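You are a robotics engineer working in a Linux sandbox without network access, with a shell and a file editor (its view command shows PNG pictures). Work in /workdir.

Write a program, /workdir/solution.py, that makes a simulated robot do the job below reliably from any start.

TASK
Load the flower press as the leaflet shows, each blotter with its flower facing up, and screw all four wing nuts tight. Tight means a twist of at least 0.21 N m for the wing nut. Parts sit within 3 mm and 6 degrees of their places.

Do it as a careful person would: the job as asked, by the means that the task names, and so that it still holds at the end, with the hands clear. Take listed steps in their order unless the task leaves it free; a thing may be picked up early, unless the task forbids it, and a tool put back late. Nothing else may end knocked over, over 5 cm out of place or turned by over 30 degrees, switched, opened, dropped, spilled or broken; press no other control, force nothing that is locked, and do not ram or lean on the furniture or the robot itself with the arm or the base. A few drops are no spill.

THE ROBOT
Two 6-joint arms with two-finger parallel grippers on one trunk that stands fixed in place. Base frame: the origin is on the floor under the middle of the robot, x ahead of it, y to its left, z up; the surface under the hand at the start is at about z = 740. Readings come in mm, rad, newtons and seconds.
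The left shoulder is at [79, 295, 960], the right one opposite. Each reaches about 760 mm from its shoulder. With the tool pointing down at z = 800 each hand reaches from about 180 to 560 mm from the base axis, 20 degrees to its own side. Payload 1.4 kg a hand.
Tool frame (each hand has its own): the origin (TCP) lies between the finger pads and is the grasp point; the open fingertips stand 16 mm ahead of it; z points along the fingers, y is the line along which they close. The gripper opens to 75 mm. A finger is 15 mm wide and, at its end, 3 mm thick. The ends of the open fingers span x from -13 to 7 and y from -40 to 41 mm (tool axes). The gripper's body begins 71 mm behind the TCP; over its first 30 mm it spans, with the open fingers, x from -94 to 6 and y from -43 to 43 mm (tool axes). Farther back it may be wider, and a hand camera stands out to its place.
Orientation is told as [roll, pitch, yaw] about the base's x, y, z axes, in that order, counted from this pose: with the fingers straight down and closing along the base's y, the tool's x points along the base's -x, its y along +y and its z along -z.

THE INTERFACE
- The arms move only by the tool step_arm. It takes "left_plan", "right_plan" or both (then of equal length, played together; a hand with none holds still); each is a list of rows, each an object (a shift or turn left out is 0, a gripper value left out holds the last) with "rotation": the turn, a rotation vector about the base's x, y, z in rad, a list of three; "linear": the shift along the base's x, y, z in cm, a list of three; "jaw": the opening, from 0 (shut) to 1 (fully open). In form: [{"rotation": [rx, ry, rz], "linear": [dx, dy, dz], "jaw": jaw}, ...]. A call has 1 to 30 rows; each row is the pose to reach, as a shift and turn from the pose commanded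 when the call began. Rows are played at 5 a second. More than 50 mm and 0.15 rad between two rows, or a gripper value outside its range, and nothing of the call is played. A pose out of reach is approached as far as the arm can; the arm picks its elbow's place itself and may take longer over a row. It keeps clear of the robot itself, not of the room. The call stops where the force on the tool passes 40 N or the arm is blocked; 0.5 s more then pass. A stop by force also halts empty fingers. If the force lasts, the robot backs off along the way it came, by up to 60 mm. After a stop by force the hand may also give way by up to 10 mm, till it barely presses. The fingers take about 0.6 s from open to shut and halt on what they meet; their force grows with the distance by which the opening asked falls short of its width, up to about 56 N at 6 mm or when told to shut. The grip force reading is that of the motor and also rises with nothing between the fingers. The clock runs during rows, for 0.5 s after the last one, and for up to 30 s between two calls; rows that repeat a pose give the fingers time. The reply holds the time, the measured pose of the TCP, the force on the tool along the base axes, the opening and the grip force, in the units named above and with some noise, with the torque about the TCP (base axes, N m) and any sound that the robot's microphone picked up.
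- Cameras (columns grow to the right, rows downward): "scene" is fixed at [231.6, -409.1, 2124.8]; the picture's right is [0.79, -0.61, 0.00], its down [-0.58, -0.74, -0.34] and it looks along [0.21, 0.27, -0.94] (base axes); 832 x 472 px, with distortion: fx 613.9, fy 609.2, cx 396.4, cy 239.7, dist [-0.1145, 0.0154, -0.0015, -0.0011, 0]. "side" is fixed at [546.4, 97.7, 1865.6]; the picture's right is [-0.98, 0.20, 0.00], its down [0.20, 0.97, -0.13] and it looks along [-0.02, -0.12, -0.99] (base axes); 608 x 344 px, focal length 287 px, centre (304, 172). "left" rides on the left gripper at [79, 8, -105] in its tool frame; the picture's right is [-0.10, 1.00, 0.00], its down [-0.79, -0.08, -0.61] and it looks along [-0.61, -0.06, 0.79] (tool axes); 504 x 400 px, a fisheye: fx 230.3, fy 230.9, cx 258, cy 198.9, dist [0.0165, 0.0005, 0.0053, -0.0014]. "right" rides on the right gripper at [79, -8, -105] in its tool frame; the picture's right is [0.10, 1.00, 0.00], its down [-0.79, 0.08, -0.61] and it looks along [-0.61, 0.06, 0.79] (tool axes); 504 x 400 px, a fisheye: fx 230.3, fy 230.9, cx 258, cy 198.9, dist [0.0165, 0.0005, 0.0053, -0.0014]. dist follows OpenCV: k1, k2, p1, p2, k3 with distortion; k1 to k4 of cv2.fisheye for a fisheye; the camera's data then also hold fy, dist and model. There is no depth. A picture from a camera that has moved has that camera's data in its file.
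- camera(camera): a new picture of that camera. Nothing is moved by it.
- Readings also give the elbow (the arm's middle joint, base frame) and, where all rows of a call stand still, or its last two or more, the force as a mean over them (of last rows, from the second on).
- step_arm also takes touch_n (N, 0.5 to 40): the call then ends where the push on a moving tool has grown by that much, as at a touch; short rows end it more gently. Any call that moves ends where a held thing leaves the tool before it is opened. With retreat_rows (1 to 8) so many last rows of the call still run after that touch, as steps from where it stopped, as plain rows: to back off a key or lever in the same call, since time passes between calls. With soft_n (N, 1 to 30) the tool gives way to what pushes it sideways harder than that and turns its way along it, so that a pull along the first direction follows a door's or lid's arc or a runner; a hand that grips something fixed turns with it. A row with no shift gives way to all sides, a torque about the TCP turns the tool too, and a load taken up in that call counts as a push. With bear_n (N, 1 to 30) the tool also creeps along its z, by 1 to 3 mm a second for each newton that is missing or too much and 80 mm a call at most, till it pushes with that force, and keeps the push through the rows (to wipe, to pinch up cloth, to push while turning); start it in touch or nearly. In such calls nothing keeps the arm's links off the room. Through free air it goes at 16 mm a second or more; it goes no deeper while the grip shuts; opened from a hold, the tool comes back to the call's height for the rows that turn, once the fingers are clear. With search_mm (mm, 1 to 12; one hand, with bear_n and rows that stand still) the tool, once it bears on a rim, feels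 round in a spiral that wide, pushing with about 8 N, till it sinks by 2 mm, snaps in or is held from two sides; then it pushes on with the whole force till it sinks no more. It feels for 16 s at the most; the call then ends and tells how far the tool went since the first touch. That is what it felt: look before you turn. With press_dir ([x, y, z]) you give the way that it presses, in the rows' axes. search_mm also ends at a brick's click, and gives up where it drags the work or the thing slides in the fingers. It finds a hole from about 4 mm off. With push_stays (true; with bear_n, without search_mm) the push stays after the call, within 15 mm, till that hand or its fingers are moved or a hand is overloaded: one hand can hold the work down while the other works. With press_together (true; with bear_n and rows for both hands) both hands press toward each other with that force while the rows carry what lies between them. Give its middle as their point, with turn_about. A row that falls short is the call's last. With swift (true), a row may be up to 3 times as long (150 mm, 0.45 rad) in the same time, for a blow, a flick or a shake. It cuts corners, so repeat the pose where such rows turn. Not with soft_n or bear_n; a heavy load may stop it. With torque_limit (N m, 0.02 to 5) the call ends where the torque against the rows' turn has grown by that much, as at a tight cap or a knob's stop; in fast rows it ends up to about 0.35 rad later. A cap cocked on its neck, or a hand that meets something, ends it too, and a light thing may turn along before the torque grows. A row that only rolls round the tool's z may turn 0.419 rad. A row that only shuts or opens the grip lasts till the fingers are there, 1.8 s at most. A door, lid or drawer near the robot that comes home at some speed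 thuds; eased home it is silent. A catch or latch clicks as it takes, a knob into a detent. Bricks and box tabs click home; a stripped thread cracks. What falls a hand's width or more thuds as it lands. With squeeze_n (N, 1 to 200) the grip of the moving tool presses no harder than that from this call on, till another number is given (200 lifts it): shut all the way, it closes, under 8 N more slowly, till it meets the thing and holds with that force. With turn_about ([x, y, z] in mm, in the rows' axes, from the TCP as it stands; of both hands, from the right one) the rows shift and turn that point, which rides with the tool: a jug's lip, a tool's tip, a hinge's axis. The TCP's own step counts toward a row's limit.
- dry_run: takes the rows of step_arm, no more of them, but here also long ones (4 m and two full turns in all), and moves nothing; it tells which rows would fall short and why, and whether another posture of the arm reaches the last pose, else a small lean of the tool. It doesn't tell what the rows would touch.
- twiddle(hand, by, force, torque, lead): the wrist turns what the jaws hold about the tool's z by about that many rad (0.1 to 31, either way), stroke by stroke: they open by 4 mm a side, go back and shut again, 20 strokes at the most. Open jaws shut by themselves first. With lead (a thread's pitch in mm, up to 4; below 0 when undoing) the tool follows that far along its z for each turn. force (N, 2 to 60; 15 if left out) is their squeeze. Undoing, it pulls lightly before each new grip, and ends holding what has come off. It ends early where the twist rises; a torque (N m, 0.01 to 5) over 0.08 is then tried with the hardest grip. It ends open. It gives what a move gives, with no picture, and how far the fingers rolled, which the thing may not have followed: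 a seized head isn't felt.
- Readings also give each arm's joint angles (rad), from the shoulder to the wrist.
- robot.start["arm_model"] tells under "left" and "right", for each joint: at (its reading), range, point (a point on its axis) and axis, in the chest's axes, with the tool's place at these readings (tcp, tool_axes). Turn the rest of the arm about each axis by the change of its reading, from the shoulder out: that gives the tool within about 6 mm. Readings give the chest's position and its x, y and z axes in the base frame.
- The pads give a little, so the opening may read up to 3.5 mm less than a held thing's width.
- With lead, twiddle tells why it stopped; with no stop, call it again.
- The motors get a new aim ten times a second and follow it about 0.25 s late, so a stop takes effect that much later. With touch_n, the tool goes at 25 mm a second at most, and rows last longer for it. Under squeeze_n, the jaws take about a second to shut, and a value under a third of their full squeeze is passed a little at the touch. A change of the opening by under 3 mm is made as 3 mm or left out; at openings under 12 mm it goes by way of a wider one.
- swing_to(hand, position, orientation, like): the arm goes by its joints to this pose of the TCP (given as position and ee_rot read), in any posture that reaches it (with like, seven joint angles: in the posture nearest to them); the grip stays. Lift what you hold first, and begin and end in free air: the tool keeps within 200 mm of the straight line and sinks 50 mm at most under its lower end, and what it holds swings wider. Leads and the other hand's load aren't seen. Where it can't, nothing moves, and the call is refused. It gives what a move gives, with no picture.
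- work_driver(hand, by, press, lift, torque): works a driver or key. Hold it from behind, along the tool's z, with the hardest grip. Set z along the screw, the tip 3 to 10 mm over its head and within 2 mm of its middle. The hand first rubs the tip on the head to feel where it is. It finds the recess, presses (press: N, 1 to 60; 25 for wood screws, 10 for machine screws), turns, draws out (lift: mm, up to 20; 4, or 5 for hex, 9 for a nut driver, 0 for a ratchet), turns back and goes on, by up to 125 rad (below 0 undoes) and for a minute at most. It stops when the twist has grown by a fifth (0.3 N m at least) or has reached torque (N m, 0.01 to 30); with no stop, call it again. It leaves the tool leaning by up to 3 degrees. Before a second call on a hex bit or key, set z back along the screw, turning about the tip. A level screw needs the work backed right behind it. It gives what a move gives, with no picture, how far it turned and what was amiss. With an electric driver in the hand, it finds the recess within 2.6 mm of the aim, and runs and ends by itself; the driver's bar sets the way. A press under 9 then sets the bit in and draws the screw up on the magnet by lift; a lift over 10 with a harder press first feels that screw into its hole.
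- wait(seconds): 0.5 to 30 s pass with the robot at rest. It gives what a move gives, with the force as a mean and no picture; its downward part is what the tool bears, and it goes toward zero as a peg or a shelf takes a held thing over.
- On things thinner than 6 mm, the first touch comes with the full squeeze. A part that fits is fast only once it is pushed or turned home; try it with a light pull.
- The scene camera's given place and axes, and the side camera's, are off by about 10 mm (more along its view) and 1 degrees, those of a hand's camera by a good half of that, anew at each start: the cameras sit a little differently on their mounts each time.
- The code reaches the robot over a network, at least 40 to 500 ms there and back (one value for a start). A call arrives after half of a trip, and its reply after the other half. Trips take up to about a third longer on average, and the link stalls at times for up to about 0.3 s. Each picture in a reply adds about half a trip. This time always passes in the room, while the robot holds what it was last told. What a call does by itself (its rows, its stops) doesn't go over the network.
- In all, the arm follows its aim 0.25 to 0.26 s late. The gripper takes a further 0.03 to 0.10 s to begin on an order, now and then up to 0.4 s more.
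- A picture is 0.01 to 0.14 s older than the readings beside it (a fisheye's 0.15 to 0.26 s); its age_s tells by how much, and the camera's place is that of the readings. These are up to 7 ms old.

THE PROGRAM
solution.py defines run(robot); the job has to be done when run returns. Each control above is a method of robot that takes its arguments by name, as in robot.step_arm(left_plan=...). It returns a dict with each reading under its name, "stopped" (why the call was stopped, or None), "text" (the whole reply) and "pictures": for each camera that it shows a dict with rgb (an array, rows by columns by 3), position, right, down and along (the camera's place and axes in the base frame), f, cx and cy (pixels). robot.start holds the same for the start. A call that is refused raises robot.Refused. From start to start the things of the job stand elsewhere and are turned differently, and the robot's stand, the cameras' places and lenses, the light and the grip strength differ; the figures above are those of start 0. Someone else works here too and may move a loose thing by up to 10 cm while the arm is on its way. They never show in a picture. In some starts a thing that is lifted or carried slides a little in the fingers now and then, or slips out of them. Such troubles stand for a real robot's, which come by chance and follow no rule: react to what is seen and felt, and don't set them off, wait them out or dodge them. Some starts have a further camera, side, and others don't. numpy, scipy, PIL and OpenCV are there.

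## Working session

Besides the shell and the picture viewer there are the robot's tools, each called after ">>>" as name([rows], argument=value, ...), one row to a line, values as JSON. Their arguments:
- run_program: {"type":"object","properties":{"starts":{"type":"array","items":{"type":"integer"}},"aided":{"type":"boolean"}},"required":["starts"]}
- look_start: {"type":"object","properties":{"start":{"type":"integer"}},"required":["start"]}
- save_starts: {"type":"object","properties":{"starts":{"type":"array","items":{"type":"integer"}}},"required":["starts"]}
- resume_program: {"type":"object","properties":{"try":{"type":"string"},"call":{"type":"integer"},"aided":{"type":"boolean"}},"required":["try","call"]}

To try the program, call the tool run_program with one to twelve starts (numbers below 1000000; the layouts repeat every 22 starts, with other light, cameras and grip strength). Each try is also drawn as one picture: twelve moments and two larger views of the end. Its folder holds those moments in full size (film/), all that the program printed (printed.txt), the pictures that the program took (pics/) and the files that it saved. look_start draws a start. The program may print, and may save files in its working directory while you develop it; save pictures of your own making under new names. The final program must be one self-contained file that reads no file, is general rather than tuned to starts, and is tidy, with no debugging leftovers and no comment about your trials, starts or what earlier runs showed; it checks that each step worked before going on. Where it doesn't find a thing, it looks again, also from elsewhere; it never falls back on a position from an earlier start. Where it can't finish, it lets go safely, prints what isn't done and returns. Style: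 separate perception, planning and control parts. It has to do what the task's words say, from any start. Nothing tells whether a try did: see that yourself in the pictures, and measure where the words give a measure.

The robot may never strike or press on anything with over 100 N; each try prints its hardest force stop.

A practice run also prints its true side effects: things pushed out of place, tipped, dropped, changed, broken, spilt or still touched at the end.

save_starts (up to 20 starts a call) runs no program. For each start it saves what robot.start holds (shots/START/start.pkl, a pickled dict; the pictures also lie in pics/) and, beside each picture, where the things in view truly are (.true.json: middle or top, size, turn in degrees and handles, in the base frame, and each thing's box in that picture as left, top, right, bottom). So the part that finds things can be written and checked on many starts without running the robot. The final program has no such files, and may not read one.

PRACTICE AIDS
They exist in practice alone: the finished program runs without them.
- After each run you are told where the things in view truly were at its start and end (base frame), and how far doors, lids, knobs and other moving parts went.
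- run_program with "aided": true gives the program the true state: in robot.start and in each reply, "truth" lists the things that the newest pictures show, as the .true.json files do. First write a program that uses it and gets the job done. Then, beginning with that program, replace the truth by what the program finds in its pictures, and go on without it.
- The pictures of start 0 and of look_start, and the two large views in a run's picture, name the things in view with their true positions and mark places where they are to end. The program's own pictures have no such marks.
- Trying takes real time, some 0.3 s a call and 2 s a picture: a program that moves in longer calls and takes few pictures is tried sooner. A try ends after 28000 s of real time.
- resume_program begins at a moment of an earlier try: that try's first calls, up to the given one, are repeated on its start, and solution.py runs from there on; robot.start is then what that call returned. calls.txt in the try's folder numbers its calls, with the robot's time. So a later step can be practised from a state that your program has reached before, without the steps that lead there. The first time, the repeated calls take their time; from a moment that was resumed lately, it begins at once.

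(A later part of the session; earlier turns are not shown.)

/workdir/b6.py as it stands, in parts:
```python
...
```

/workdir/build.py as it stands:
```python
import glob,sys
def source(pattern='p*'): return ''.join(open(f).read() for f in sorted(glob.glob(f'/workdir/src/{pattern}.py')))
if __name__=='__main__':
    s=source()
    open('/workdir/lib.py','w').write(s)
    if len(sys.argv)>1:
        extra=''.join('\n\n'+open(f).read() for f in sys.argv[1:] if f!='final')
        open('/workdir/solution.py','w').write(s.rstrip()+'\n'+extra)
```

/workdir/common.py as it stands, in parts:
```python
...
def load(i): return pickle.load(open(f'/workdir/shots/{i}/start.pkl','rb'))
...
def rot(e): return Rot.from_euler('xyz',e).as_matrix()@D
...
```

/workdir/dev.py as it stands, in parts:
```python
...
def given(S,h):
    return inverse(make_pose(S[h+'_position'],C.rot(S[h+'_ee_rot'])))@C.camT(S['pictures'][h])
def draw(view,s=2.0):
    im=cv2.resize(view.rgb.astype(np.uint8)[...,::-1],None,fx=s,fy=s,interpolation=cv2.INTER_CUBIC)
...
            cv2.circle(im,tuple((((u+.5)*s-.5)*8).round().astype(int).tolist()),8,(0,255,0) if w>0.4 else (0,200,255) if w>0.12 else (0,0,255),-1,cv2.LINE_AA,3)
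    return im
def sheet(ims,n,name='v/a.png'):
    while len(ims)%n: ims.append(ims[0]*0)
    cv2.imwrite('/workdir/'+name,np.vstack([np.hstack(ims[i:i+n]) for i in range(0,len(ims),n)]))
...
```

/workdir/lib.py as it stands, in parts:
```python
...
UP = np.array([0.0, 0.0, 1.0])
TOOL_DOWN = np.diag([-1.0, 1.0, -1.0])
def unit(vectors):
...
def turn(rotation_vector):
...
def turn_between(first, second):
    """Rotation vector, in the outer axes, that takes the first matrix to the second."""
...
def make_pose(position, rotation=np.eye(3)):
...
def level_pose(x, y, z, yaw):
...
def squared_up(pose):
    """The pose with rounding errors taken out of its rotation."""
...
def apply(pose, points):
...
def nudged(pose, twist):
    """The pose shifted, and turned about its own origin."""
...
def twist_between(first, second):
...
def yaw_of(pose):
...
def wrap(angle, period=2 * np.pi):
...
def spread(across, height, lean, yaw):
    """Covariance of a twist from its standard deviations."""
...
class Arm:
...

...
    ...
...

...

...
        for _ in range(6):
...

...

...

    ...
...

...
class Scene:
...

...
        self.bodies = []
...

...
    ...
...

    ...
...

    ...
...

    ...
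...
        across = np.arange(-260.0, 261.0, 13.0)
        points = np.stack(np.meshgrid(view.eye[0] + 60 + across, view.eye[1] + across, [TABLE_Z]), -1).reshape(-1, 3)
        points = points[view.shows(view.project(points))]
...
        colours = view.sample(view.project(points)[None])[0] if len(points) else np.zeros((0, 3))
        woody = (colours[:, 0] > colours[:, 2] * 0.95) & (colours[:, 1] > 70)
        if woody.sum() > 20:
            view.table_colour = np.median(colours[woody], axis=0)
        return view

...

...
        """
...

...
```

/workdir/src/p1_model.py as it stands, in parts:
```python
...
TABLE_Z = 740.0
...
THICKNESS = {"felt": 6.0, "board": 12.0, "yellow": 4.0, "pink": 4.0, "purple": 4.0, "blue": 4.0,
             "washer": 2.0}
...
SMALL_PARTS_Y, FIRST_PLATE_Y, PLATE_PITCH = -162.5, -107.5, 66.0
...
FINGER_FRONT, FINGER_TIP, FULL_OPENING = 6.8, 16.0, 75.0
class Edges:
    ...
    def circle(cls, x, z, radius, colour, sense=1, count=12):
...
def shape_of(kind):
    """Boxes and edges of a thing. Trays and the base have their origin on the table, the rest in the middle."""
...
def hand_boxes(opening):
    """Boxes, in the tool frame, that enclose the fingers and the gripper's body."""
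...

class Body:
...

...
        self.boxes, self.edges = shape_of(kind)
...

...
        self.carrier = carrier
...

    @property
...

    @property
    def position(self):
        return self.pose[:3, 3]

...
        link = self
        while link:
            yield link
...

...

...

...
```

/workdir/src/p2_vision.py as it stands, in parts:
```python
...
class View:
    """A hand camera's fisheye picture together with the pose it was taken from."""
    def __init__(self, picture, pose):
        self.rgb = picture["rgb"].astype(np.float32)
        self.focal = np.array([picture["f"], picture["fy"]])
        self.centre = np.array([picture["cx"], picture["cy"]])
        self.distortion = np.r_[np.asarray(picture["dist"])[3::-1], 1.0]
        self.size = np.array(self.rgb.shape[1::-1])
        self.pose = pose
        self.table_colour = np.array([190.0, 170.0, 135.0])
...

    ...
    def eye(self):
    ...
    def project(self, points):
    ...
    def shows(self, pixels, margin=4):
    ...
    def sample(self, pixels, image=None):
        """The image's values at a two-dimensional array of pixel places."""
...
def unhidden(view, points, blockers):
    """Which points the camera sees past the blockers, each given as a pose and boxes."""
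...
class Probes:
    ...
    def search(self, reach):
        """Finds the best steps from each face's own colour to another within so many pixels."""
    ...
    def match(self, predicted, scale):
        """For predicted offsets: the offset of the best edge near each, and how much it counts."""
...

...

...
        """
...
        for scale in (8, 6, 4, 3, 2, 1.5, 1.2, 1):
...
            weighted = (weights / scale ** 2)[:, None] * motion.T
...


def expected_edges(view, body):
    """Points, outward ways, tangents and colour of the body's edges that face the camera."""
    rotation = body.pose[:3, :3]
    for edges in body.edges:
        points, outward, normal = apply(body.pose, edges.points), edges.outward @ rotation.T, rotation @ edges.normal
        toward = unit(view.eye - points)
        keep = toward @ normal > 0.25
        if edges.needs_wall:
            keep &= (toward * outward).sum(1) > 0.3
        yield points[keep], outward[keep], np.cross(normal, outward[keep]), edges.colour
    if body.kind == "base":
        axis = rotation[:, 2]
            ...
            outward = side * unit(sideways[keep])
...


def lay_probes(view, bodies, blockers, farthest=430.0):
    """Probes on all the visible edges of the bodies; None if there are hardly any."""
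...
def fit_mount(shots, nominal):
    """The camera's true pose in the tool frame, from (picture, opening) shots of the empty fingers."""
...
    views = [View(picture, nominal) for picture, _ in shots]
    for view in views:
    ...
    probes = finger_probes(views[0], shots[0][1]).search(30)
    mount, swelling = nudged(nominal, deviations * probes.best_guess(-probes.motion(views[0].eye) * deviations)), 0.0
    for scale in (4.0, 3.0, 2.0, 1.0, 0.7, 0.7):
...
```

```bash
cd /workdir; python3 b6.py 006_start6; python3 b6.py 006_start8 | tail -22
```

```text
to [-2. -5.  2. -2. -5. -4.] [ 2.4  5.  -1.9  1.7  5.2  4.4] [0.4 0.  1.5] [-6.7, 5.8, -0.3] 3.6
hold [-3. -5.  1. -2. -7. -5.] [ 3.   5.2 -1.5  2.2  6.9  4.9] [ 0.6 -0.2  1.7] [-1.6, 1.9, -0.2] 4.4
hold [-3. -5.  1. -2. -7. -5.] [ 3.   5.2 -1.5  2.2  6.9  4.9] [ 0.6 -0.2  1.7] [-1.6, 1.2, 0.3] 5.1
hold [-3. -5.  1. -2. -7. -5.] [ 3.   5.2 -1.5  2.2  6.9  4.9] [ 0.6 -0.2  1.7] [-2.0, 1.4, 0.0] 5.9
ramp [-3. -5.  1. -2. -7. -5.] [ 3.8  7.5 -3.6  4.   8.4  6.2] [ 0.7 -0.1  2.1] [-1.0, 0.6, 0.8] 6.7
ramp [-2. -4.  2. -4. -7. -4.] [ 5.5 11.8 -9.6  9.6 11.4  8.9] [0.7 0.1 2.3] [-0.8, -0.8, 1.0] 8.2
ramp [  1.  11. -15.  11.  -2.  -3.] [ 4.4  1.7  2.7 -1.4  9.9 10.9] [0.7 0.  1.5] [-2.0, 2.4, 0.1] 9.8
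ramp [  4.  13. -16.  12.   4.   9.] [ 3.1  5.  -1.9  1.6  6.1  1.6] [ 0.5 -0.   1.5] [-0.5, 0.6, -0.5] 11.4
ramp [  7.  18. -21.  17.  10.  14.] [ 2.   4.6 -1.2  1.2  3.4 -0.6] [ 0.5 -0.2  1.5] [-1.3, 1.3, -0.3] 12.9
ramp [ 12.  24. -23.  17.  17.  17.] [-1.2  3.8 -4.9  5.  -0.  -0.8] [-0.2 -0.4  0.2] [-1.7, 2.1, -0.4] 14.4
ramp [ 12.  24. -23.  18.  17.  17.] [-1.   3.6 -4.2  4.4 -0.  -0.6] [-0.1 -0.4  0.3] [-0.6, 0.0, 0.8] 16.0
ramp [ 10.  22. -19.  15.  16.  17.] [-0.8  0.4 -3.4  3.5 -2.2 -3.4] [-0.2  0.  -0.7] [0.5, -0.7, 0.6] 17.5
ramp [  9.  19. -12.   9.  15.  16.] [-1.9 -1.2 -5.3  4.9 -4.2 -5.5] [-0.6  0.2 -1.8] [2.0, -1.8, -0.3] 19.0
ramp [  7.  19. -12.   8.   9.  12.] [-1.8 -6.1 -1.   2.1 -1.4 -4.3] [-0.8 -0.2 -2.5] [0.6, -0.4, -0.2] 20.6
ramp [  6.  20. -14.  12.   9.  11.] [ -3.1 -12.1   6.1  -5.8  -4.9  -6.6] [-1.  -0.1 -3.1] [-0.2, 0.2, 0.1] 22.1
ramp [ 3.  8. -1. -0.  1.  7.] [-2.  -5.8 -1.3  2.1  0.3 -5.5] [-1.  -0.5 -2.4] [3.4, -2.7, -0.1] 23.8
ramp [ 1.  9. -2. -1.  1.  1.] [ -1.8 -12.    4.5  -1.5  -2.7  -2.3] [-0.5 -0.1 -3.5] [-0.8, -0.3, -1.1] 25.3
ramp [ -0.  -4.  11. -12.   1.  -0.] [-2.7 -3.2 -3.4  5.9 -5.7 -4.2] [-0.2 -0.2 -2.2] [1.8, -1.7, -0.1] 26.8
ramp [ -6.  -7.  11. -11.  -6.  -5.] [ 0.9 -5.1  1.1  0.7 -1.2 -2.6] [ 0.3  0.4 -1.7] [1.3, -0.9, -0.1] 28.4
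ramp [ -7. -10.  12. -10.  -7.  -6.] [-0.4 -7.3  5.8 -4.4 -3.9 -4.9] [ 0.3  0.2 -1.4] [-3.6, 1.8, -0.7] 29.9
ramp [ -6. -17.  19. -17. -11. -11.] [-3.  -5.4  3.2 -1.3 -2.8 -2.5] [-0.4 -0.7 -1.3] [1.9, -0.7, 0.0] 31.4
ramp [ -8. -20.  23. -18. -13. -13.] [-2.6 -7.3  4.1 -4.  -3.6 -3.1] [-0.7 -0.2 -1.8] [-0.2, -1.3, -0.3] 33.1
ramp [ -8. -21.  25. -20. -12. -14.] [-3.  -6.1  2.4 -1.9 -4.7 -2.5] [-0.6 -0.2 -1.8] [0.6, -1.4, -0.6] 34.6
ramp [ -8. -22.  25. -20. -12. -14.] [-1.  -1.  -2.4  1.8 -1.7  0.5] [-0.5  0.2 -0.9] [0.3, -1.8, -0.7] 36.2
ramp [ -9. -20.  18. -13. -13. -14.] [ 1.6  2.8 -0.7 -1.4  2.4  3. ] [-0.   0.4  1. ] [-1.2, 1.3, -0.3] 37.7
ramp [ -7. -21.  19. -14. -12. -12.] [ 2.   8.8 -6.5  4.1  4.3  4.5] [-0.   0.3  1.8] [-0.9, 0.5, -0.5] 39.2
ramp [ -7. -13.  11.  -8. -13. -14.] [ 4.   5.4 -3.6  1.9  8.2  9.4] [0.1 0.5 1.4] [-1.2, 0.6, -0.3] 40.8
ramp [-5. -5.  2. -4. -6. -5.] [3.9 2.5 0.8 2.2 4.2 3.4] [1.4 0.1 1.1] [0.2, 0.0, 0.2] 42.3
[0.9 0.8 0.6][-0.  -0.6  0.5][ 0.5 -0.6  0.1][-0.   0.3 -1.5][-0.5  0.1 -1.3][-0.9  0.3 -1.3]
[0.6 1.1 0.8][ 0.  -0.1  1. ][-0.1  0.2 -0.6][-0.3 -0.2 -0.4][ 0.7  0.6 -1. ][-0.5 -0.1 -0.5]
[-0.7 -0.6  1.9][ 1.3 -0.1  0.4][-0.2  0.5 -1.1][ 0.1  0.2 -0.9][ 0.1  0.3 -0.9][-0.4  0.1  0.7]
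[-0.2  0.2 -1.6][-0.9 -0.2  0.2][-0.4  0.4 -0.3][-0.3  0.5 -0.3][-0.1 -0.2  0.3][ 0.9 -1.7  2.6]
[ 0.   1.1 -1.9][-0.1 -0.4  0.1][-0.4 -0.8  0.1][ 0.2 -0.7  0.3][-0.3  0.7  0.5][-0.6  1.   0.4]
[-1.4 -0.2 -0.5][ 1.3 -0.3  0.9][-0.5  0.3 -1.2][-0.7  1.4 -1.3][ 1.2 -0.1  0.7][ 0.  -0.6 -0.3]
('z', 1) [ 44. -45. -29.  79.   3.  45.] [ 0.5 -8.7 -0.7  4.8 -2.8 -0.5] [ 0.5  0.4 -3.5] [-1.6, 1.6, -0.9] 72.3
('z', 1) [ 42. -19.  34. -21.   3.  45.] [ 1.6  3.1 -0.2  3.8 -2.7 -1.3] [1.7 0.  0.9] [-3.1, 1.7, 1.8] 73.1
('z', 1) [ 44. -46. -30.  83.   3.  46.] [-0.4 -7.6 -0.1  0.2 -3.1 -2.4] [-0.3  0.6 -2.8] [-2.3, 1.6, -2.6] 73.9
('z', 1) [ 44. -17.  29. -18.   3.  46.] [ 0.3  1.2  4.7  0.9 -2.7 -1.7] [ 1.9 -0.8  1.3] [0.3, -0.8, 1.7] 74.6
('z', 3) [ 42. -45. -27.  77.   3.  45.] [ 2.4 -8.9 -2.5  6.7 -2.8 -0.6] [ 0.9  1.  -4. ] [4.2, -3.0, 0.0] 75.8
('z', 3) [ 43. -20.  34. -18.   3.  46.] [ 0.9  4.1 -0.4  0.3 -3.  -2.1] [0.9 0.3 1.3] [-1.2, -0.3, 0.8] 77.0
('z', 3) [ 42. -53. -21.  78.   3.  44.] [ 2.  -0.8 -9.1  5.2 -2.8 -0. ] [-0.5  1.9 -2.4] [0.5, 0.3, -0.8] 78.2
('z', 3) [ 43. -21.  37. -20.   3.  45.] [ 1.   5.2 -3.2  2.  -3.  -1. ] [0.6 0.6 1.1] [-0.3, -0.3, 0.3] 79.3
('z', 10) [ 44. -48. -25.  82.   3.  44.] [-0.2 -5.1 -4.7  1.6 -2.5 -0.2] [-1.   1.2 -2.9] [-0.9, 0.9, -2.2] 81.9
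('z', 10) [ 44. -21.  31. -15.   1.  45.] [-0.5  4.6  2.9 -2.3 -1.5 -1.5] [ 0.8 -0.6  2.3] [0.2, 0.7, 0.5] 84.4
('z', 10) [ 44. -46. -28.  80.   2.  46.] [ 0.  -7.8 -1.8  3.3 -1.5 -2. ] [-0.2  0.4 -3.3] [4.1, -2.7, -1.1] 87.1
('z', 10) [ 44. -20.  32. -19.   3.  46.] [-0.2  3.9  1.8  1.  -2.7 -2.1] [ 1.3 -0.6  1.7] [0.3, -0.5, 1.9] 89.7
('touch',) [ 43. -44. -27.  77.   4.  45.] [ 0.8 -9.8 -2.9  6.  -3.7 -1.2] [ 0.3  0.9 -4.4] [2.8, -3.5, -1.5] 91.4
('touch',) [ 43. -21.  34. -20.   3.  47.] [ 0.9  5.  -0.8  2.6 -2.7 -3. ] [ 1.3 -0.1  1.5] [1.0, 0.2, 1.1] 93.2
ramp [ -6. -12.  11.  -8. -10.  -8.] [ 2.5  4.9 -3.3  2.   5.9  4. ] [0.  0.1 1.2] [-1.7, 2.2, 0.3] 41.8
ramp [ -2. -10.   6.  -3.  -1.  -6.] [ 0.9  7.5 -3.2  0.7 -0.2  4.5] [0.2 0.5 2. ] [-1.6, 2.1, 0.5] 43.4
[ 0.2 -0.9  0.2][ 0.3 -0.3 -0. ][ 0.1  0.5 -1.5][-1.   1.2 -1.3][-0.9  1.4 -1. ][ 0.9 -0.7  2.1]
[-0.6  0.5  1.2][1.4 0.2 0.3][ 0.1 -0.4 -0.1][-0.3 -0.1 -0.4][-0.3  0.5 -0.1][ 1.1 -0.5 -1.5]
[-1.7 -0.   0.4][ 1.1 -1.   0.4][ 1.1 -0.4 -1.1][-1.7  1.5 -1.2][-0.2  0.2 -0.9][-0.5  1.4  0.6]
[-0.7  1.3 -1.4][-0.8  1.  -1.2][ 2.4 -1.6  1.5][-0.7 -0.9  0.9][-0.2 -0.4  0.7][ 0.4 -0.1  0.4]
[-0.6  1.3 -0.6][0.2 0.5 0.7][ 0.1  0.1 -0.1][-0.7 -1.3  1.1][ 0.2 -0.8 -0. ][ 0.1 -0.2 -0.5]
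[-1.5  0.6  1.1][ 0.3 -0.5 -1. ][ 0.2 -0.7 -0.2][-0.1 -0.8 -0.2][ 0.  -0.  -0.4][ 0.3  1.1 -1.4]
('z', 1) [ 44. -50. -18.  71.   4.  42.] [-6.7 -5.8 -5.9  8.7 -4.  -4.7] [-1.5 -1.4 -3.7] [-1.3, 2.2, -1.9] 74.9
('z', 1) [ 37. -17.  33. -19.  -0.  37.] [ 0.5 -0.8  6.3 -2.7  0.4  0.5] [ 1.2 -0.7  1.1] [-6.6, 2.7, 0.5] 75.7
('z', 1) [ 41. -45. -26.  81.   1.  39.] [ -3.8 -10.4   2.8  -2.1  -1.3  -1.8] [-1.3 -0.6 -3.1] [1.2, -0.8, -1.2] 76.5
('z', 1) [ 43. -15.  30. -19.   1.  40.] [-5.8 -2.2  9.5 -2.8 -0.8 -2.7] [ 0.4 -3.   1.2] [5.6, -4.1, -0.3] 77.2
('z', 3) [ 39. -45. -25.  78.   1.  39.] [ -1.4 -10.1   1.8   1.3  -1.   -1.4] [-0.3 -0.3 -3.3] [-1.1, 0.8, -0.5] 78.5
('z', 3) [ 41. -17.  34. -20.   2.  41.] [-2.9 -0.8  5.1 -2.  -1.8 -2.8] [ 0.4 -1.4  0.8] [-1.0, -0.9, 0.0] 79.6
('z', 3) [ 36. -51. -17.  75.   1.  36.] [ 1.3 -4.2 -7.   4.2 -1.   1.3] [-0.8  1.5 -3.1] [2.2, -3.3, -0.1] 80.8
('z', 3) [ 34. -21.  43. -24.   1.  34.] [ 3.2  3.1 -3.6  2.1 -1.2  3.2] [0.7 1.4 0.3] [2.1, -1.3, 0.5] 82.2
('z', 10) [ 38. -45. -21.  76.   1.  36.] [  0.1 -10.7  -2.5   3.5  -1.4   2.1] [-0.6  0.9 -4.5] [-1.6, 1.1, -0.7] 84.8
('z', 10) [ 37. -18.  30. -15.   2.  39.] [ 0.9  0.4  8.8 -6.1 -2.4 -1.1] [ 1.7 -0.4  2.1] [2.3, -1.9, 0.6] 87.3
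('z', 10) [ 38. -46. -23.  79.   1.  38.] [ 0.1 -9.7 -0.5  0.4 -1.4  0.1] [-0.6  0.8 -3.6] [-0.7, 0.6, -1.8] 89.9
('z', 10) [ 38. -17.  31. -16.   2.  38.] [ 0.1 -0.9  8.4 -5.  -1.8  0.1] [ 1.4 -0.6  1.5] [0.2, 0.8, 0.6] 92.5
('touch',) [ 37. -42. -24.  77.   1.  39.] [  1.1 -13.2   0.6   2.7  -1.4  -0.9] [ 0.1  0.7 -4.7] [0.2, -0.3, -0.8] 94.3
('touch',) [ 37. -20.  32. -15.   1.  37.] [ 0.4  2.5  7.3 -6.8 -1.   0.4] [ 1.1 -0.4  2.6] [3.2, -2.1, 1.3] 96.1
```

```bash
cd /workdir; ls . src runs
python3 - <<'E'
s=open('src/p1_model.py').read()
i=s.index('class Body:')
s=s[:i]+'''class Body:
    """A rigid thing. Its pose is kept relative to its carrier: the table (None), another thing or a hand."""

    def __init__(self, kind, pose, carrier, block):
        self.kind, self.block = kind, block
        self.boxes, self.edges = shape_of(kind)
        self.seen, self.support = 0.0, 0.0
        self.put(pose, carrier)

    def put(self, pose, carrier):
        self.carrier = carrier
        self.local = squared_up(inverse(carrier.pose) @ pose if carrier else pose)

    @property
    def pose(self):
        return self.carrier.pose @ self.local if self.carrier else self.local

    @property
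    def position(self):
        return self.pose[:3, 3]

    def chain(self):
        """The body and all that carries it."""
        link = self
        while link:
            yield link
            link = link.carrier

    def state(self):
        return self.local

    def restore(self, state, change):
        self.local = nudged(state, change)

    def twist_per_change(self):
        """How the body's twist in the base frame follows from a change of its state."""
        return np.kron(np.eye(2), self.carrier.pose[:3, :3] if self.carrier else np.eye(3))


'''
open('src/p1_model.py','w').write(s)

s=open('src/p2_vision.py').read()
i=s.index('    def best_twist'); j=s.index('def expected_edges')
s=s[:i]+'''    def best_guess(self, motion, starts=128):
        """The change that lays most edges on found ones, tried from many starting guesses.

        The motion is in pixels per standard deviation of independent unknowns, and so is the result.
        """
        directions = np.linalg.eigh(motion.T @ motion)[1][:, -10:]
        motion = motion @ directions
        guesses = 1.2 * np.random.default_rng(0).standard_normal((starts, motion.shape[1]))
        guesses[0] = 0
        for scale in (8, 6, 4, 3, 2, 1.5, 1.2, 1):
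            targets, weights = self.match(guesses @ motion.T, scale)
            weighted = (weights / scale ** 2)[:, None] * motion.T
            guesses = np.linalg.solve(weighted @ motion + np.eye(motion.shape[1]), weighted @ targets[..., None])[..., 0]
        scores = self.match(guesses @ motion.T, 1.5)[1].sum(1) - 0.5 * (guesses ** 2).sum(1)
        return directions @ guesses[scores.argmax()]


'''+s[j:]
s=s.replace('''scale, rows=slice(None)):
        """For predicted offsets: the offset of the best edge near each, and how much it counts."""
        offsets = self.offsets[rows]
        weights = self.quality[rows] / (1 + ((offsets - predicted[..., None]) / scale) ** 2) ** 2
        best = weights.argmax(-1)
        return offsets[np.arange(len(offsets)), best], weights.max(-1) * self.weight[rows]''','''scale):
        """For predicted offsets: the offset of the best edge near each, and how much it counts."""
        weights = self.quality / (1 + ((self.offsets - predicted[..., None]) / scale) ** 2) ** 2
        return self.offsets[np.arange(len(self.offsets)), weights.argmax(-1)], weights.max(-1) * self.weight''')
s=s.replace('''    covariance = spread(7.0, 7.0, 0.008, 0.008)
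    stiffness = np.linalg.inv(covariance)
''','''    deviations = np.repeat([7.0, 0.008], 3)
    stiffness = np.diag(deviations ** -2)
''').replace('''nudged(nominal, probes.best_twist(slice(None), -probes.motion(views[0].eye), covariance)), 0.0''','''nudged(nominal, deviations * probes.best_guess(-probes.motion(views[0].eye) * deviations)), 0.0''')
open('src/p2_vision.py','w').write(s)
E
cat > src/p3_scene.py <<'E'
# ======================================================================================
# Perception: one estimate of the arms' errors and of all the things, refined by every picture
# ======================================================================================

class Arm:
    """An arm's kinematics, and the learned difference between its readings and where the tool truly is."""

    # Rows: joint offsets, sag per N m, backlash, twist of the arm's root, twist of the tool, and what is
    # left over at the present posture.
    EXPECTED = np.array([[0] * 6, [0, 0.6e-3, 1e-3, 5e-3, 2e-3, 0], [-1.7e-3, -0.3e-3, 0.2e-3, 0.2e-3, -0.3e-3, -0.5e-3],
                         [0, 0, 0, 0, -0.012, 0], [0] * 6, [0] * 6], float)
    DEVIATION = np.array([[0.012, 0.02, 0.015, 0.05, 0.035, 0.05], [1e-5, 1e-3, 1e-3, 3e-3, 3e-3, 1e-5],
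                          [0.6e-3, 0.3e-3, 0.3e-3, 0.3e-3, 0.5e-3, 0.4e-3], [9, 9, 9, 0.005, 0.012, 0.005],
                          [1.5, 1.5, 2.0, 0.006, 0.006, 0.006], [0.5, 0.5, 0.5, 0.0015, 0.0015, 0.0015]])
    LINK_WEIGHTS = np.array([0.0, 12.8, 9.8, 3.9, 3.9, 5.9])
    carrier = None

    def __init__(self, model, chest, block):
        joints = [index for index, axis in enumerate(model["axis"]) if np.any(axis)]
        self.at, self.limits = np.array(model["at"])[joints], np.array(model["range"])[joints]
        self.points, self.axes = np.array(model["point"])[joints] + chest, unit(np.array(model["axis"])[joints])
        self.tool_at = squared_up(make_pose(np.array(model["tcp"]) + chest, np.array(model["tool_axes"]).T))
        self.block, self.errors = block, self.EXPECTED.copy()
        self.angles, self.slack = self.at.copy(), np.zeros(6)
        self.opening, self.mount = FULL_OPENING, None
        self.pose = self.true_pose(self.angles)
        self._lay_out()

    def forward(self, angles):
        """The tool's pose and the joints' points and axes at these angles."""
        moved, points, axes = np.eye(4), [], []
        for point, axis, change in zip(self.points, self.axes, angles - self.at):
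            points.append(apply(moved, point))
            axes.append(moved[:3, :3] @ axis)
            rotation = turn(axis * change)
            moved = moved @ make_pose(point - rotation @ point, rotation)
        return moved @ self.tool_at, np.array(points), np.array(axes)

    def _lay_out(self):
        """Measures the links with the arm straight ahead and the tool down, for the inverse kinematics."""
        angles = self.at.copy()
        for _ in range(6):
            tool, points, axes = self.forward(angles)
            angles[0] += np.arctan2(axes[1, 0], axes[1, 1]) * axes[0, 2]
            angles[3:] += np.linalg.solve(axes[3:].T, turn_between(tool, TOOL_DOWN)) * (abs(axes[1, 0]) < 1e-3)
        wrist = points[5] + axes[5] * (axes[5] @ (points[4] - points[5]))
        self.straight, self.senses = angles, np.sign(axes.sum(1))
        self.wrist_in_tool = apply(inverse(tool), wrist)
        in_plane = np.vstack([points[:4], wrist]) @ [1, 0, -1j]
        self.links = np.diff(in_plane)

    def inverse(self, pose):
        """Angles that put the tool at the pose, and the room left to the limits (below 0: out of reach)."""
        wrist = apply(pose, self.wrist_in_tool) - self.points[0]
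        bearing = np.arctan2(wrist[1], wrist[0])
        pitch, roll, spin = Rotation.from_matrix(turn(-UP * bearing) @ pose[:3, :3] @ TOOL_DOWN).as_euler("YXZ")
        root, upper, lower, last = self.links
        span = np.hypot(*wrist[:2]) - 1j * wrist[2] - root - last * np.exp(1j * pitch)
        cosine = (abs(span) ** 2 - abs(upper) ** 2 - abs(lower) ** 2) / (2 * abs(upper * lower))
        elbow = np.arccos(np.clip(cosine, -1, 1)) - np.angle(lower / upper)
        shoulder = np.angle(span / (upper + lower * np.exp(1j * elbow)))
        angles = self.straight + self.senses * [bearing, shoulder, elbow, pitch - shoulder - elbow, roll, spin]
        stretch = (abs(upper) + abs(lower) - abs(span)) / 200
        return angles, min(stretch, (angles - self.limits[:, 0]).min(), (self.limits[:, 1] - angles).min())

    def deflection(self, angles):
        """How far each joint truly stands from its reading."""
        tool, points, axes = self.forward(angles)
        middles = np.array([points[0], points[1:3].mean(0), points[2:4].mean(0), points[4], points[5],
                            points[5] + 50 * tool[:3, 2]])
        levers = np.triu(np.ones((6, 6)))[..., None] * (middles[None] - points[:, None])
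        torques = (np.cross(np.einsum("jlk,l->jk", levers, self.LINK_WEIGHTS), -UP) * axes).sum(1) / 1000
        return self.errors[0] + self.errors[1] * torques + self.errors[2] * self.slack

    def _root_and_tip(self):
        root = make_pose(self.points[0])
        return nudged(root, self.errors[3]) @ inverse(root), nudged(np.eye(4), self.errors[4] + self.errors[5])

    def true_pose(self, angles):
        root, tip = self._root_and_tip()
        return root @ self.forward(angles + self.deflection(angles))[0] @ tip

    def angles_for(self, pose):
        """Readings at which the tool truly is at the pose, and the room left to the limits."""
        root, tip = self._root_and_tip()
        angles, room = self.inverse(inverse(root) @ pose @ inverse(tip))
        angles = angles - self.deflection(angles - self.errors[0])
        return angles, min(room, self.inverse(self.forward(angles)[0])[1])

    def set_angles(self, angles):
        self.slack = np.clip(self.slack + (angles - self.angles) / 0.003, -1, 1)
        self.angles = angles
        self.pose = self.true_pose(angles)

    @property
    def position(self):
        return self.pose[:3, 3]

    def shape(self):
        return self.pose, hand_boxes(self.opening)

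    def state(self):
        return self.errors

    def restore(self, state, change):
        self.errors = state + change.reshape(6, 6)
        self.pose = self.true_pose(self.angles)

    def twist_per_change(self):
        state, pose, columns = self.errors, self.pose, []
        for step in np.diag(self.DEVIATION.ravel() * 0.01):
            self.restore(state, step)
            columns.append(twist_between(pose, self.pose) / step.sum())
        self.errors, self.pose = state, pose
        return np.array(columns).T


class Scene:
    """The arms and the things found so far, with the joint covariance of all their states."""

    def __init__(self, start):
        self.covariance = np.zeros((0, 0))
        self.bodies = []
        self.arms = {name: Arm(start["arm_model"][name], np.array(start["chest position"]),
                               self._new_block(np.diag(Arm.DEVIATION.ravel() ** 2))) for name in ("left", "right")}

    def _new_block(self, covariance):
        size = len(self.covariance)
        self.covariance = np.pad(self.covariance, (0, len(covariance)))
        self.covariance[size:, size:] = covariance
        return slice(size, size + len(covariance))

    def add(self, kind, pose, covariance, carrier=None):
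        self.bodies.append(Body(kind, pose, carrier, self._new_block(covariance)))
        return self.bodies[-1]

    def reset(self, body, pose, covariance, carrier=None):
        """Gives a body a new pose and carrier, with a covariance in the base's axes, and forgets the old."""
        body.put(pose, carrier)
        self.covariance[body.block] = self.covariance[:, body.block] = 0
        self.loosen(body, covariance)

    def loosen(self, body, covariance):
        axes = body.twist_per_change()
        self.covariance[body.block, body.block] += axes.T @ covariance @ axes

    def arm_moved(self, arm, angles):
        """Takes new joint readings; what was learned for the old posture alone fades."""
        kept = np.exp(-np.linalg.norm(angles - arm.angles) / 0.4) * 0.97 if np.abs(angles - arm.angles).max() > 1.5e-3 else 1
        local = slice(arm.block.stop - 6, arm.block.stop)
        self.covariance[local] *= kept
        self.covariance[:, local] *= kept
        self.covariance[local, local] += np.diag((1 - kept ** 2) * Arm.DEVIATION[5] ** 2)
        arm.errors = arm.errors * np.array([1, 1, 1, 1, 1, kept])[:, None]
        arm.set_angles(angles)

    def of_kind(self, *kinds):
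        return [body for body in self.bodies if body.kind in kinds]

    def riding_on(self, *carriers):
        """The given bodies and all that ride on them."""
        return [body for body in self.bodies if any(link in carriers for link in body.chain())]

    def blockers(self, arm):
        return [(body.pose, body.boxes) for body in self.bodies] + [arm.shape()]

    def view_from(self, arm, picture):
        """The picture as a view, with its reference colour taken from the bare table in it."""
        view = View(picture, arm.pose @ arm.mount)
        across = np.arange(-260.0, 261.0, 13.0)
        points = np.stack(np.meshgrid(view.eye[0] + 60 + across, view.eye[1] + across, [TABLE_Z]), -1).reshape(-1, 3)
        points = points[view.shows(view.project(points))]
        points = points[unhidden(view, points + UP, self.blockers(arm))]
        colours = view.sample(view.project(points)[None])[0] if len(points) else np.zeros((0, 3))
        woody = (colours[:, 0] > colours[:, 2] * 0.95) & (colours[:, 1] > 70)
        if woody.sum() > 20:
            view.table_colour = np.median(colours[woody], axis=0)
        return view

    def absorb(self, view, arm, bodies, least_support=0.4):
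        """Refines the estimate by these bodies' edges in the view, and notes how well each is borne out.

        Nothing changes, and the result is False, if the picture bears out too few of the edges.
        """
        members = list(self.arms.values()) + self.bodies
        states = [member.state() for member in members]
        values, vectors = np.linalg.eigh(self.covariance)
        root = vectors * np.sqrt(np.maximum(values, 0))
        arm_twists = arm.twist_per_change()

        def settle(guess):
            change = root @ guess
            for member, state in zip(members, states):
                member.restore(state, change[member.block])
            view.pose = arm.pose @ arm.mount

        def linearise():
            probes = lay_probes(view, bodies, self.blockers(arm))
            if probes is None:
                return None, None
            motion = np.zeros((len(probes.points), len(root)))
            motion[:, arm.block] = -probes.motion(arm.position) @ arm_twists
            for index in np.unique(probes.owners):
                rows = probes.owners == index
                for link in bodies[index].chain():
                    twists = arm_twists if link is arm else link.twist_per_change()
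                    motion[rows, link.block] += probes.motion(link.position)[rows] @ twists
            return probes, motion @ root

        for body in bodies:
            body.seen = body.support = 0.0
        guess = np.zeros(len(root))
        probes, motion = linearise()
        if probes is not None:
            doubt = np.percentile(np.linalg.norm(motion, axis=1), 80)
            if doubt > 0.8:
                guess = probes.search(int(min(4 + 3 * doubt, 45))).best_guess(motion)
        for scales in ((2.5, 1.8), (1.3, 1.0), (0.8, 0.7, 0.7)):
            settle(guess)
            probes, motion = linearise()
            if probes is None:
                settle(0 * guess)
                return False
            probes.search(5)
            start = motion @ guess
            for scale in scales:
                targets, weights = probes.match(motion @ guess - start, scale)
                information = motion.T * weights @ motion + np.eye(len(root))
                guess = np.linalg.solve(information, motion.T @ (weights * (targets + start)))

        weights = probes.match(motion @ guess - start, 1.5)[1]
        for index, body in enumerate(bodies):
            body.seen = probes.weight[probes.owners == index].sum()
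            body.support = weights[probes.owners == index].sum() / max(body.seen, 1e-9)
        view.fits.append((probes, weights))
        if weights.sum() < least_support * probes.weight.sum():
            settle(0 * guess)
            return False
        settle(guess)
        self.covariance = root @ np.linalg.solve(information, root.T)
        return True


E
sed -i 's/        self.table_colour = np.array(\[190.0, 170.0, 135.0\])/&\n        self.fits = []/' src/p2_vision.py
python3 build.py; python3 - <<'E'
s=open('dev.py').read()
i=s.index('class FakeHand'); j=s.index('def sheet')
s=s[:i]+'''def draw(view,s=2.0):
    im=cv2.resize(view.rgb.astype(np.uint8)[...,::-1],None,fx=s,fy=s,interpolation=cv2.INTER_CUBIC)
    for p,ws in view.fits:
        for u,w in zip(p.pixels,ws/p.weight):
            cv2.circle(im,tuple((((u+.5)*s-.5)*8).round().astype(int).tolist()),8,(0,255,0) if w>0.4 else (0,200,255) if w>0.12 else (0,0,255),-1,cv2.LINE_AA,3)
    return im
'''+s[j:]
s+='''exec(open('/workdir/devtruth.py').read())\n'''
open('dev.py','w').write(s)
E
cat > devtruth.py <<'E'
def truth_scene(sc,truth,loose=0.5):
    T0=[t for t in truth if t['size'][1]==140]
    for side in (1,-1):
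        ts=sorted([t for t in T0 if t['centre'][1]*side>0],key=lambda t:t['centre'][1]*side); P=np.array([t['centre'][:2] for t in ts]); d=unit(P[-1]-P[0])
        c=P.mean(0)-d*(FIRST_PLATE_Y+132); tr=sc.add('tray',level_pose(*c,740,np.arctan2(d[1],d[0])-np.pi/2),spread(loose,1e-3,1e-5,loose/150))
        for k,t in enumerate(ts):
            kind=t['name'].split()[0]; kind='board' if kind=='press' else kind
            sc.add(kind,level_pose(*apply(tr.pose,[0,FIRST_PLATE_Y+66*k,13+THICKNESS[kind]/2]),wrap(yaw_of(tr.pose),np.pi)),spread(.1,.05,2e-4,1e-3),tr)
        for x in (-20,20): sc.add('washer',tr.pose@level_pose(x,SMALL_PARTS_Y,14,0),spread(.5,.05,2e-4,5e-4),tr)
    b=[t for t in truth if t['name']=='press base'][0]
    sc.add('base',level_pose(*b['centre'][:2],740,np.radians(b['yaw']+90)),spread(max(loose,.5),1e-3,1e-5,0.01))
    return sc
E
cat > b7.py <<'E'
from dev import *
import time
for st in (8,6):
  S,log=pickle.load(open(f'runs/005_start{st}/log.pkl','rb')); sc=truth_scene(Scene(S),S['truth'],5)
  for h in('left','right'):
    A=sc.arms[h]; shots=[]
    for w in (75,60,46,34): shots+=[(L['pic'],L['r'][h+'_width']) for L in log if L['h']==h and abs(L['r'][h+'_width']-w)<2][:1]
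    A.mount,_=fit_mount(shots,given(S,h)); E=[]
    for k,L in enumerate(log):
        if L['h']!=h: continue
        tool=make_pose(L['r'][h+'_position'],C.rot(L['r'][h+'_ee_rot'])); q,room=A.inverse(tool)
        assert np.abs(twist_between(A.forward(q)[0],tool)).max()<0.1 and np.abs(q-np.delete(L['r'][h+'_joint angles'],2)).max()<0.02,(q,L['r'][h+'_joint angles'],twist_between(A.forward(q)[0],tool))
        sc.arm_moved(A,q); A.opening=L['r'][h+'_width']; p0=A.pose; t=time.time(); v=sc.view_from(A,L['pic']); ok=sc.absorb(v,A,sc.bodies)
        E.append(twist_between(p0,A.pose)*[1,1,1,57,57,57])
        if k%60<4 or not ok: print(k,ok,E[-1],round(v.fits[0][1].sum()/v.fits[0][0].weight.sum(),2),round(time.time()-t,2))
        assert np.abs(A.angles_for(A.pose)[0]-q).max()<2e-3
    print(st,h,'pred rms',np.std(E[8:],0))
  print([(b.position,np.degrees(yaw_of(b.pose)).round(1)) for b in sc.of_kind('tray','base')])
E
OMP_NUM_THREADS=1 python3 b7.py
```

```text
.:
X0.pkl
__pycache__
a1.py
a10.py
a2.py
a3.py
a4.py
a5.py
a6.py
a7.py
a8.py
a9.py
b1.py
b2.py
b3.py
b4.py
b5.py
b6.py
build.py
common.py
dev.py
fpts.pkl
holes0.pkl
holes6.pkl
holes8.pkl
kin.py
lib.py
pics
poses.pkl
runs
shots
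solution.py
src
start0
v

runs:
003_start11
004_start0
005_start0
005_start6
005_start8
006_start6
006_start8

src:
p0_geometry.py
p1_model.py
p2_vision.py
p3_scene.py
0 True [-3.14 -1.52 -7.26 -1.6   4.31 -0.88] 0.87 0.26
1 True [ 1.13  3.36  2.47  0.13 -0.01 -0.53] 0.87 0.27
2 True [ 2.64 -0.66  0.11 -0.01 -0.05 -0.17] 0.9 0.2
3 True [-0.47 -0.25 -0.21  0.12  0.06 -0.02] 0.86 0.23
8 left pred rms [0.98 0.43 0.31 0.04 0.07 0.05]
60 True [ 1.76  1.41  0.71 -1.26 -0.87  2.46] 0.85 0.19
61 True [ 0.98  0.5   0.8   0.03 -0.22  0.07] 0.84 0.24
62 True [ 2.08 -1.    1.52  0.13 -0.14  0.14] 0.78 0.17
63 True [-1.45 -0.42  0.1  -0.05  0.03  0.17] 0.76 0.19
8 right pred rms [0.4  0.7  0.22 0.05 0.04 0.05]
[(array([536.36, 287.04, 740.  ]), np.float64(-0.1)), (array([ 548.15, -308.67,  740.  ]), np.float64(172.3)), (array([526.49,   1.07, 740.  ]), np.float64(-0.2))]
0 True [ 1.54  1.24  1.48  0.84 -0.79  0.67] 0.88 0.25
1 True [-1.3  -1.1   0.48  0.36 -0.25  0.03] 0.88 0.26
2 True [ 0.76  0.12  0.25  0.03 -0.12  0.  ] 0.84 0.26
3 True [-0.22  0.42  0.47  0.   -0.06  0.02] 0.87 0.21
6 left pred rms [0.29 0.66 0.34 0.04 0.04 0.08]
60 True [ 4.57  4.64  0.52  0.08 -0.85  5.16] 0.82 0.18
61 True [ 0.65  0.57  0.46 -0.21  0.04  0.17] 0.8 0.24
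62 True [ 1.58 -0.52 -1.15  0.08  0.01  0.08] 0.73 0.17
63 True [-0.07 -0.67  0.36 -0.04 -0.02  0.05] 0.77 0.22
6 right pred rms [0.31 0.61 0.26 0.04 0.04 0.07]
[(array([549.43, 289.13, 740.  ]), np.float64(1.8)), (array([ 539.05, -306.86,  740.  ]), np.float64(-179.9)), (array([551.59, -10.15, 740.  ]), np.float64(-4.7))]
```

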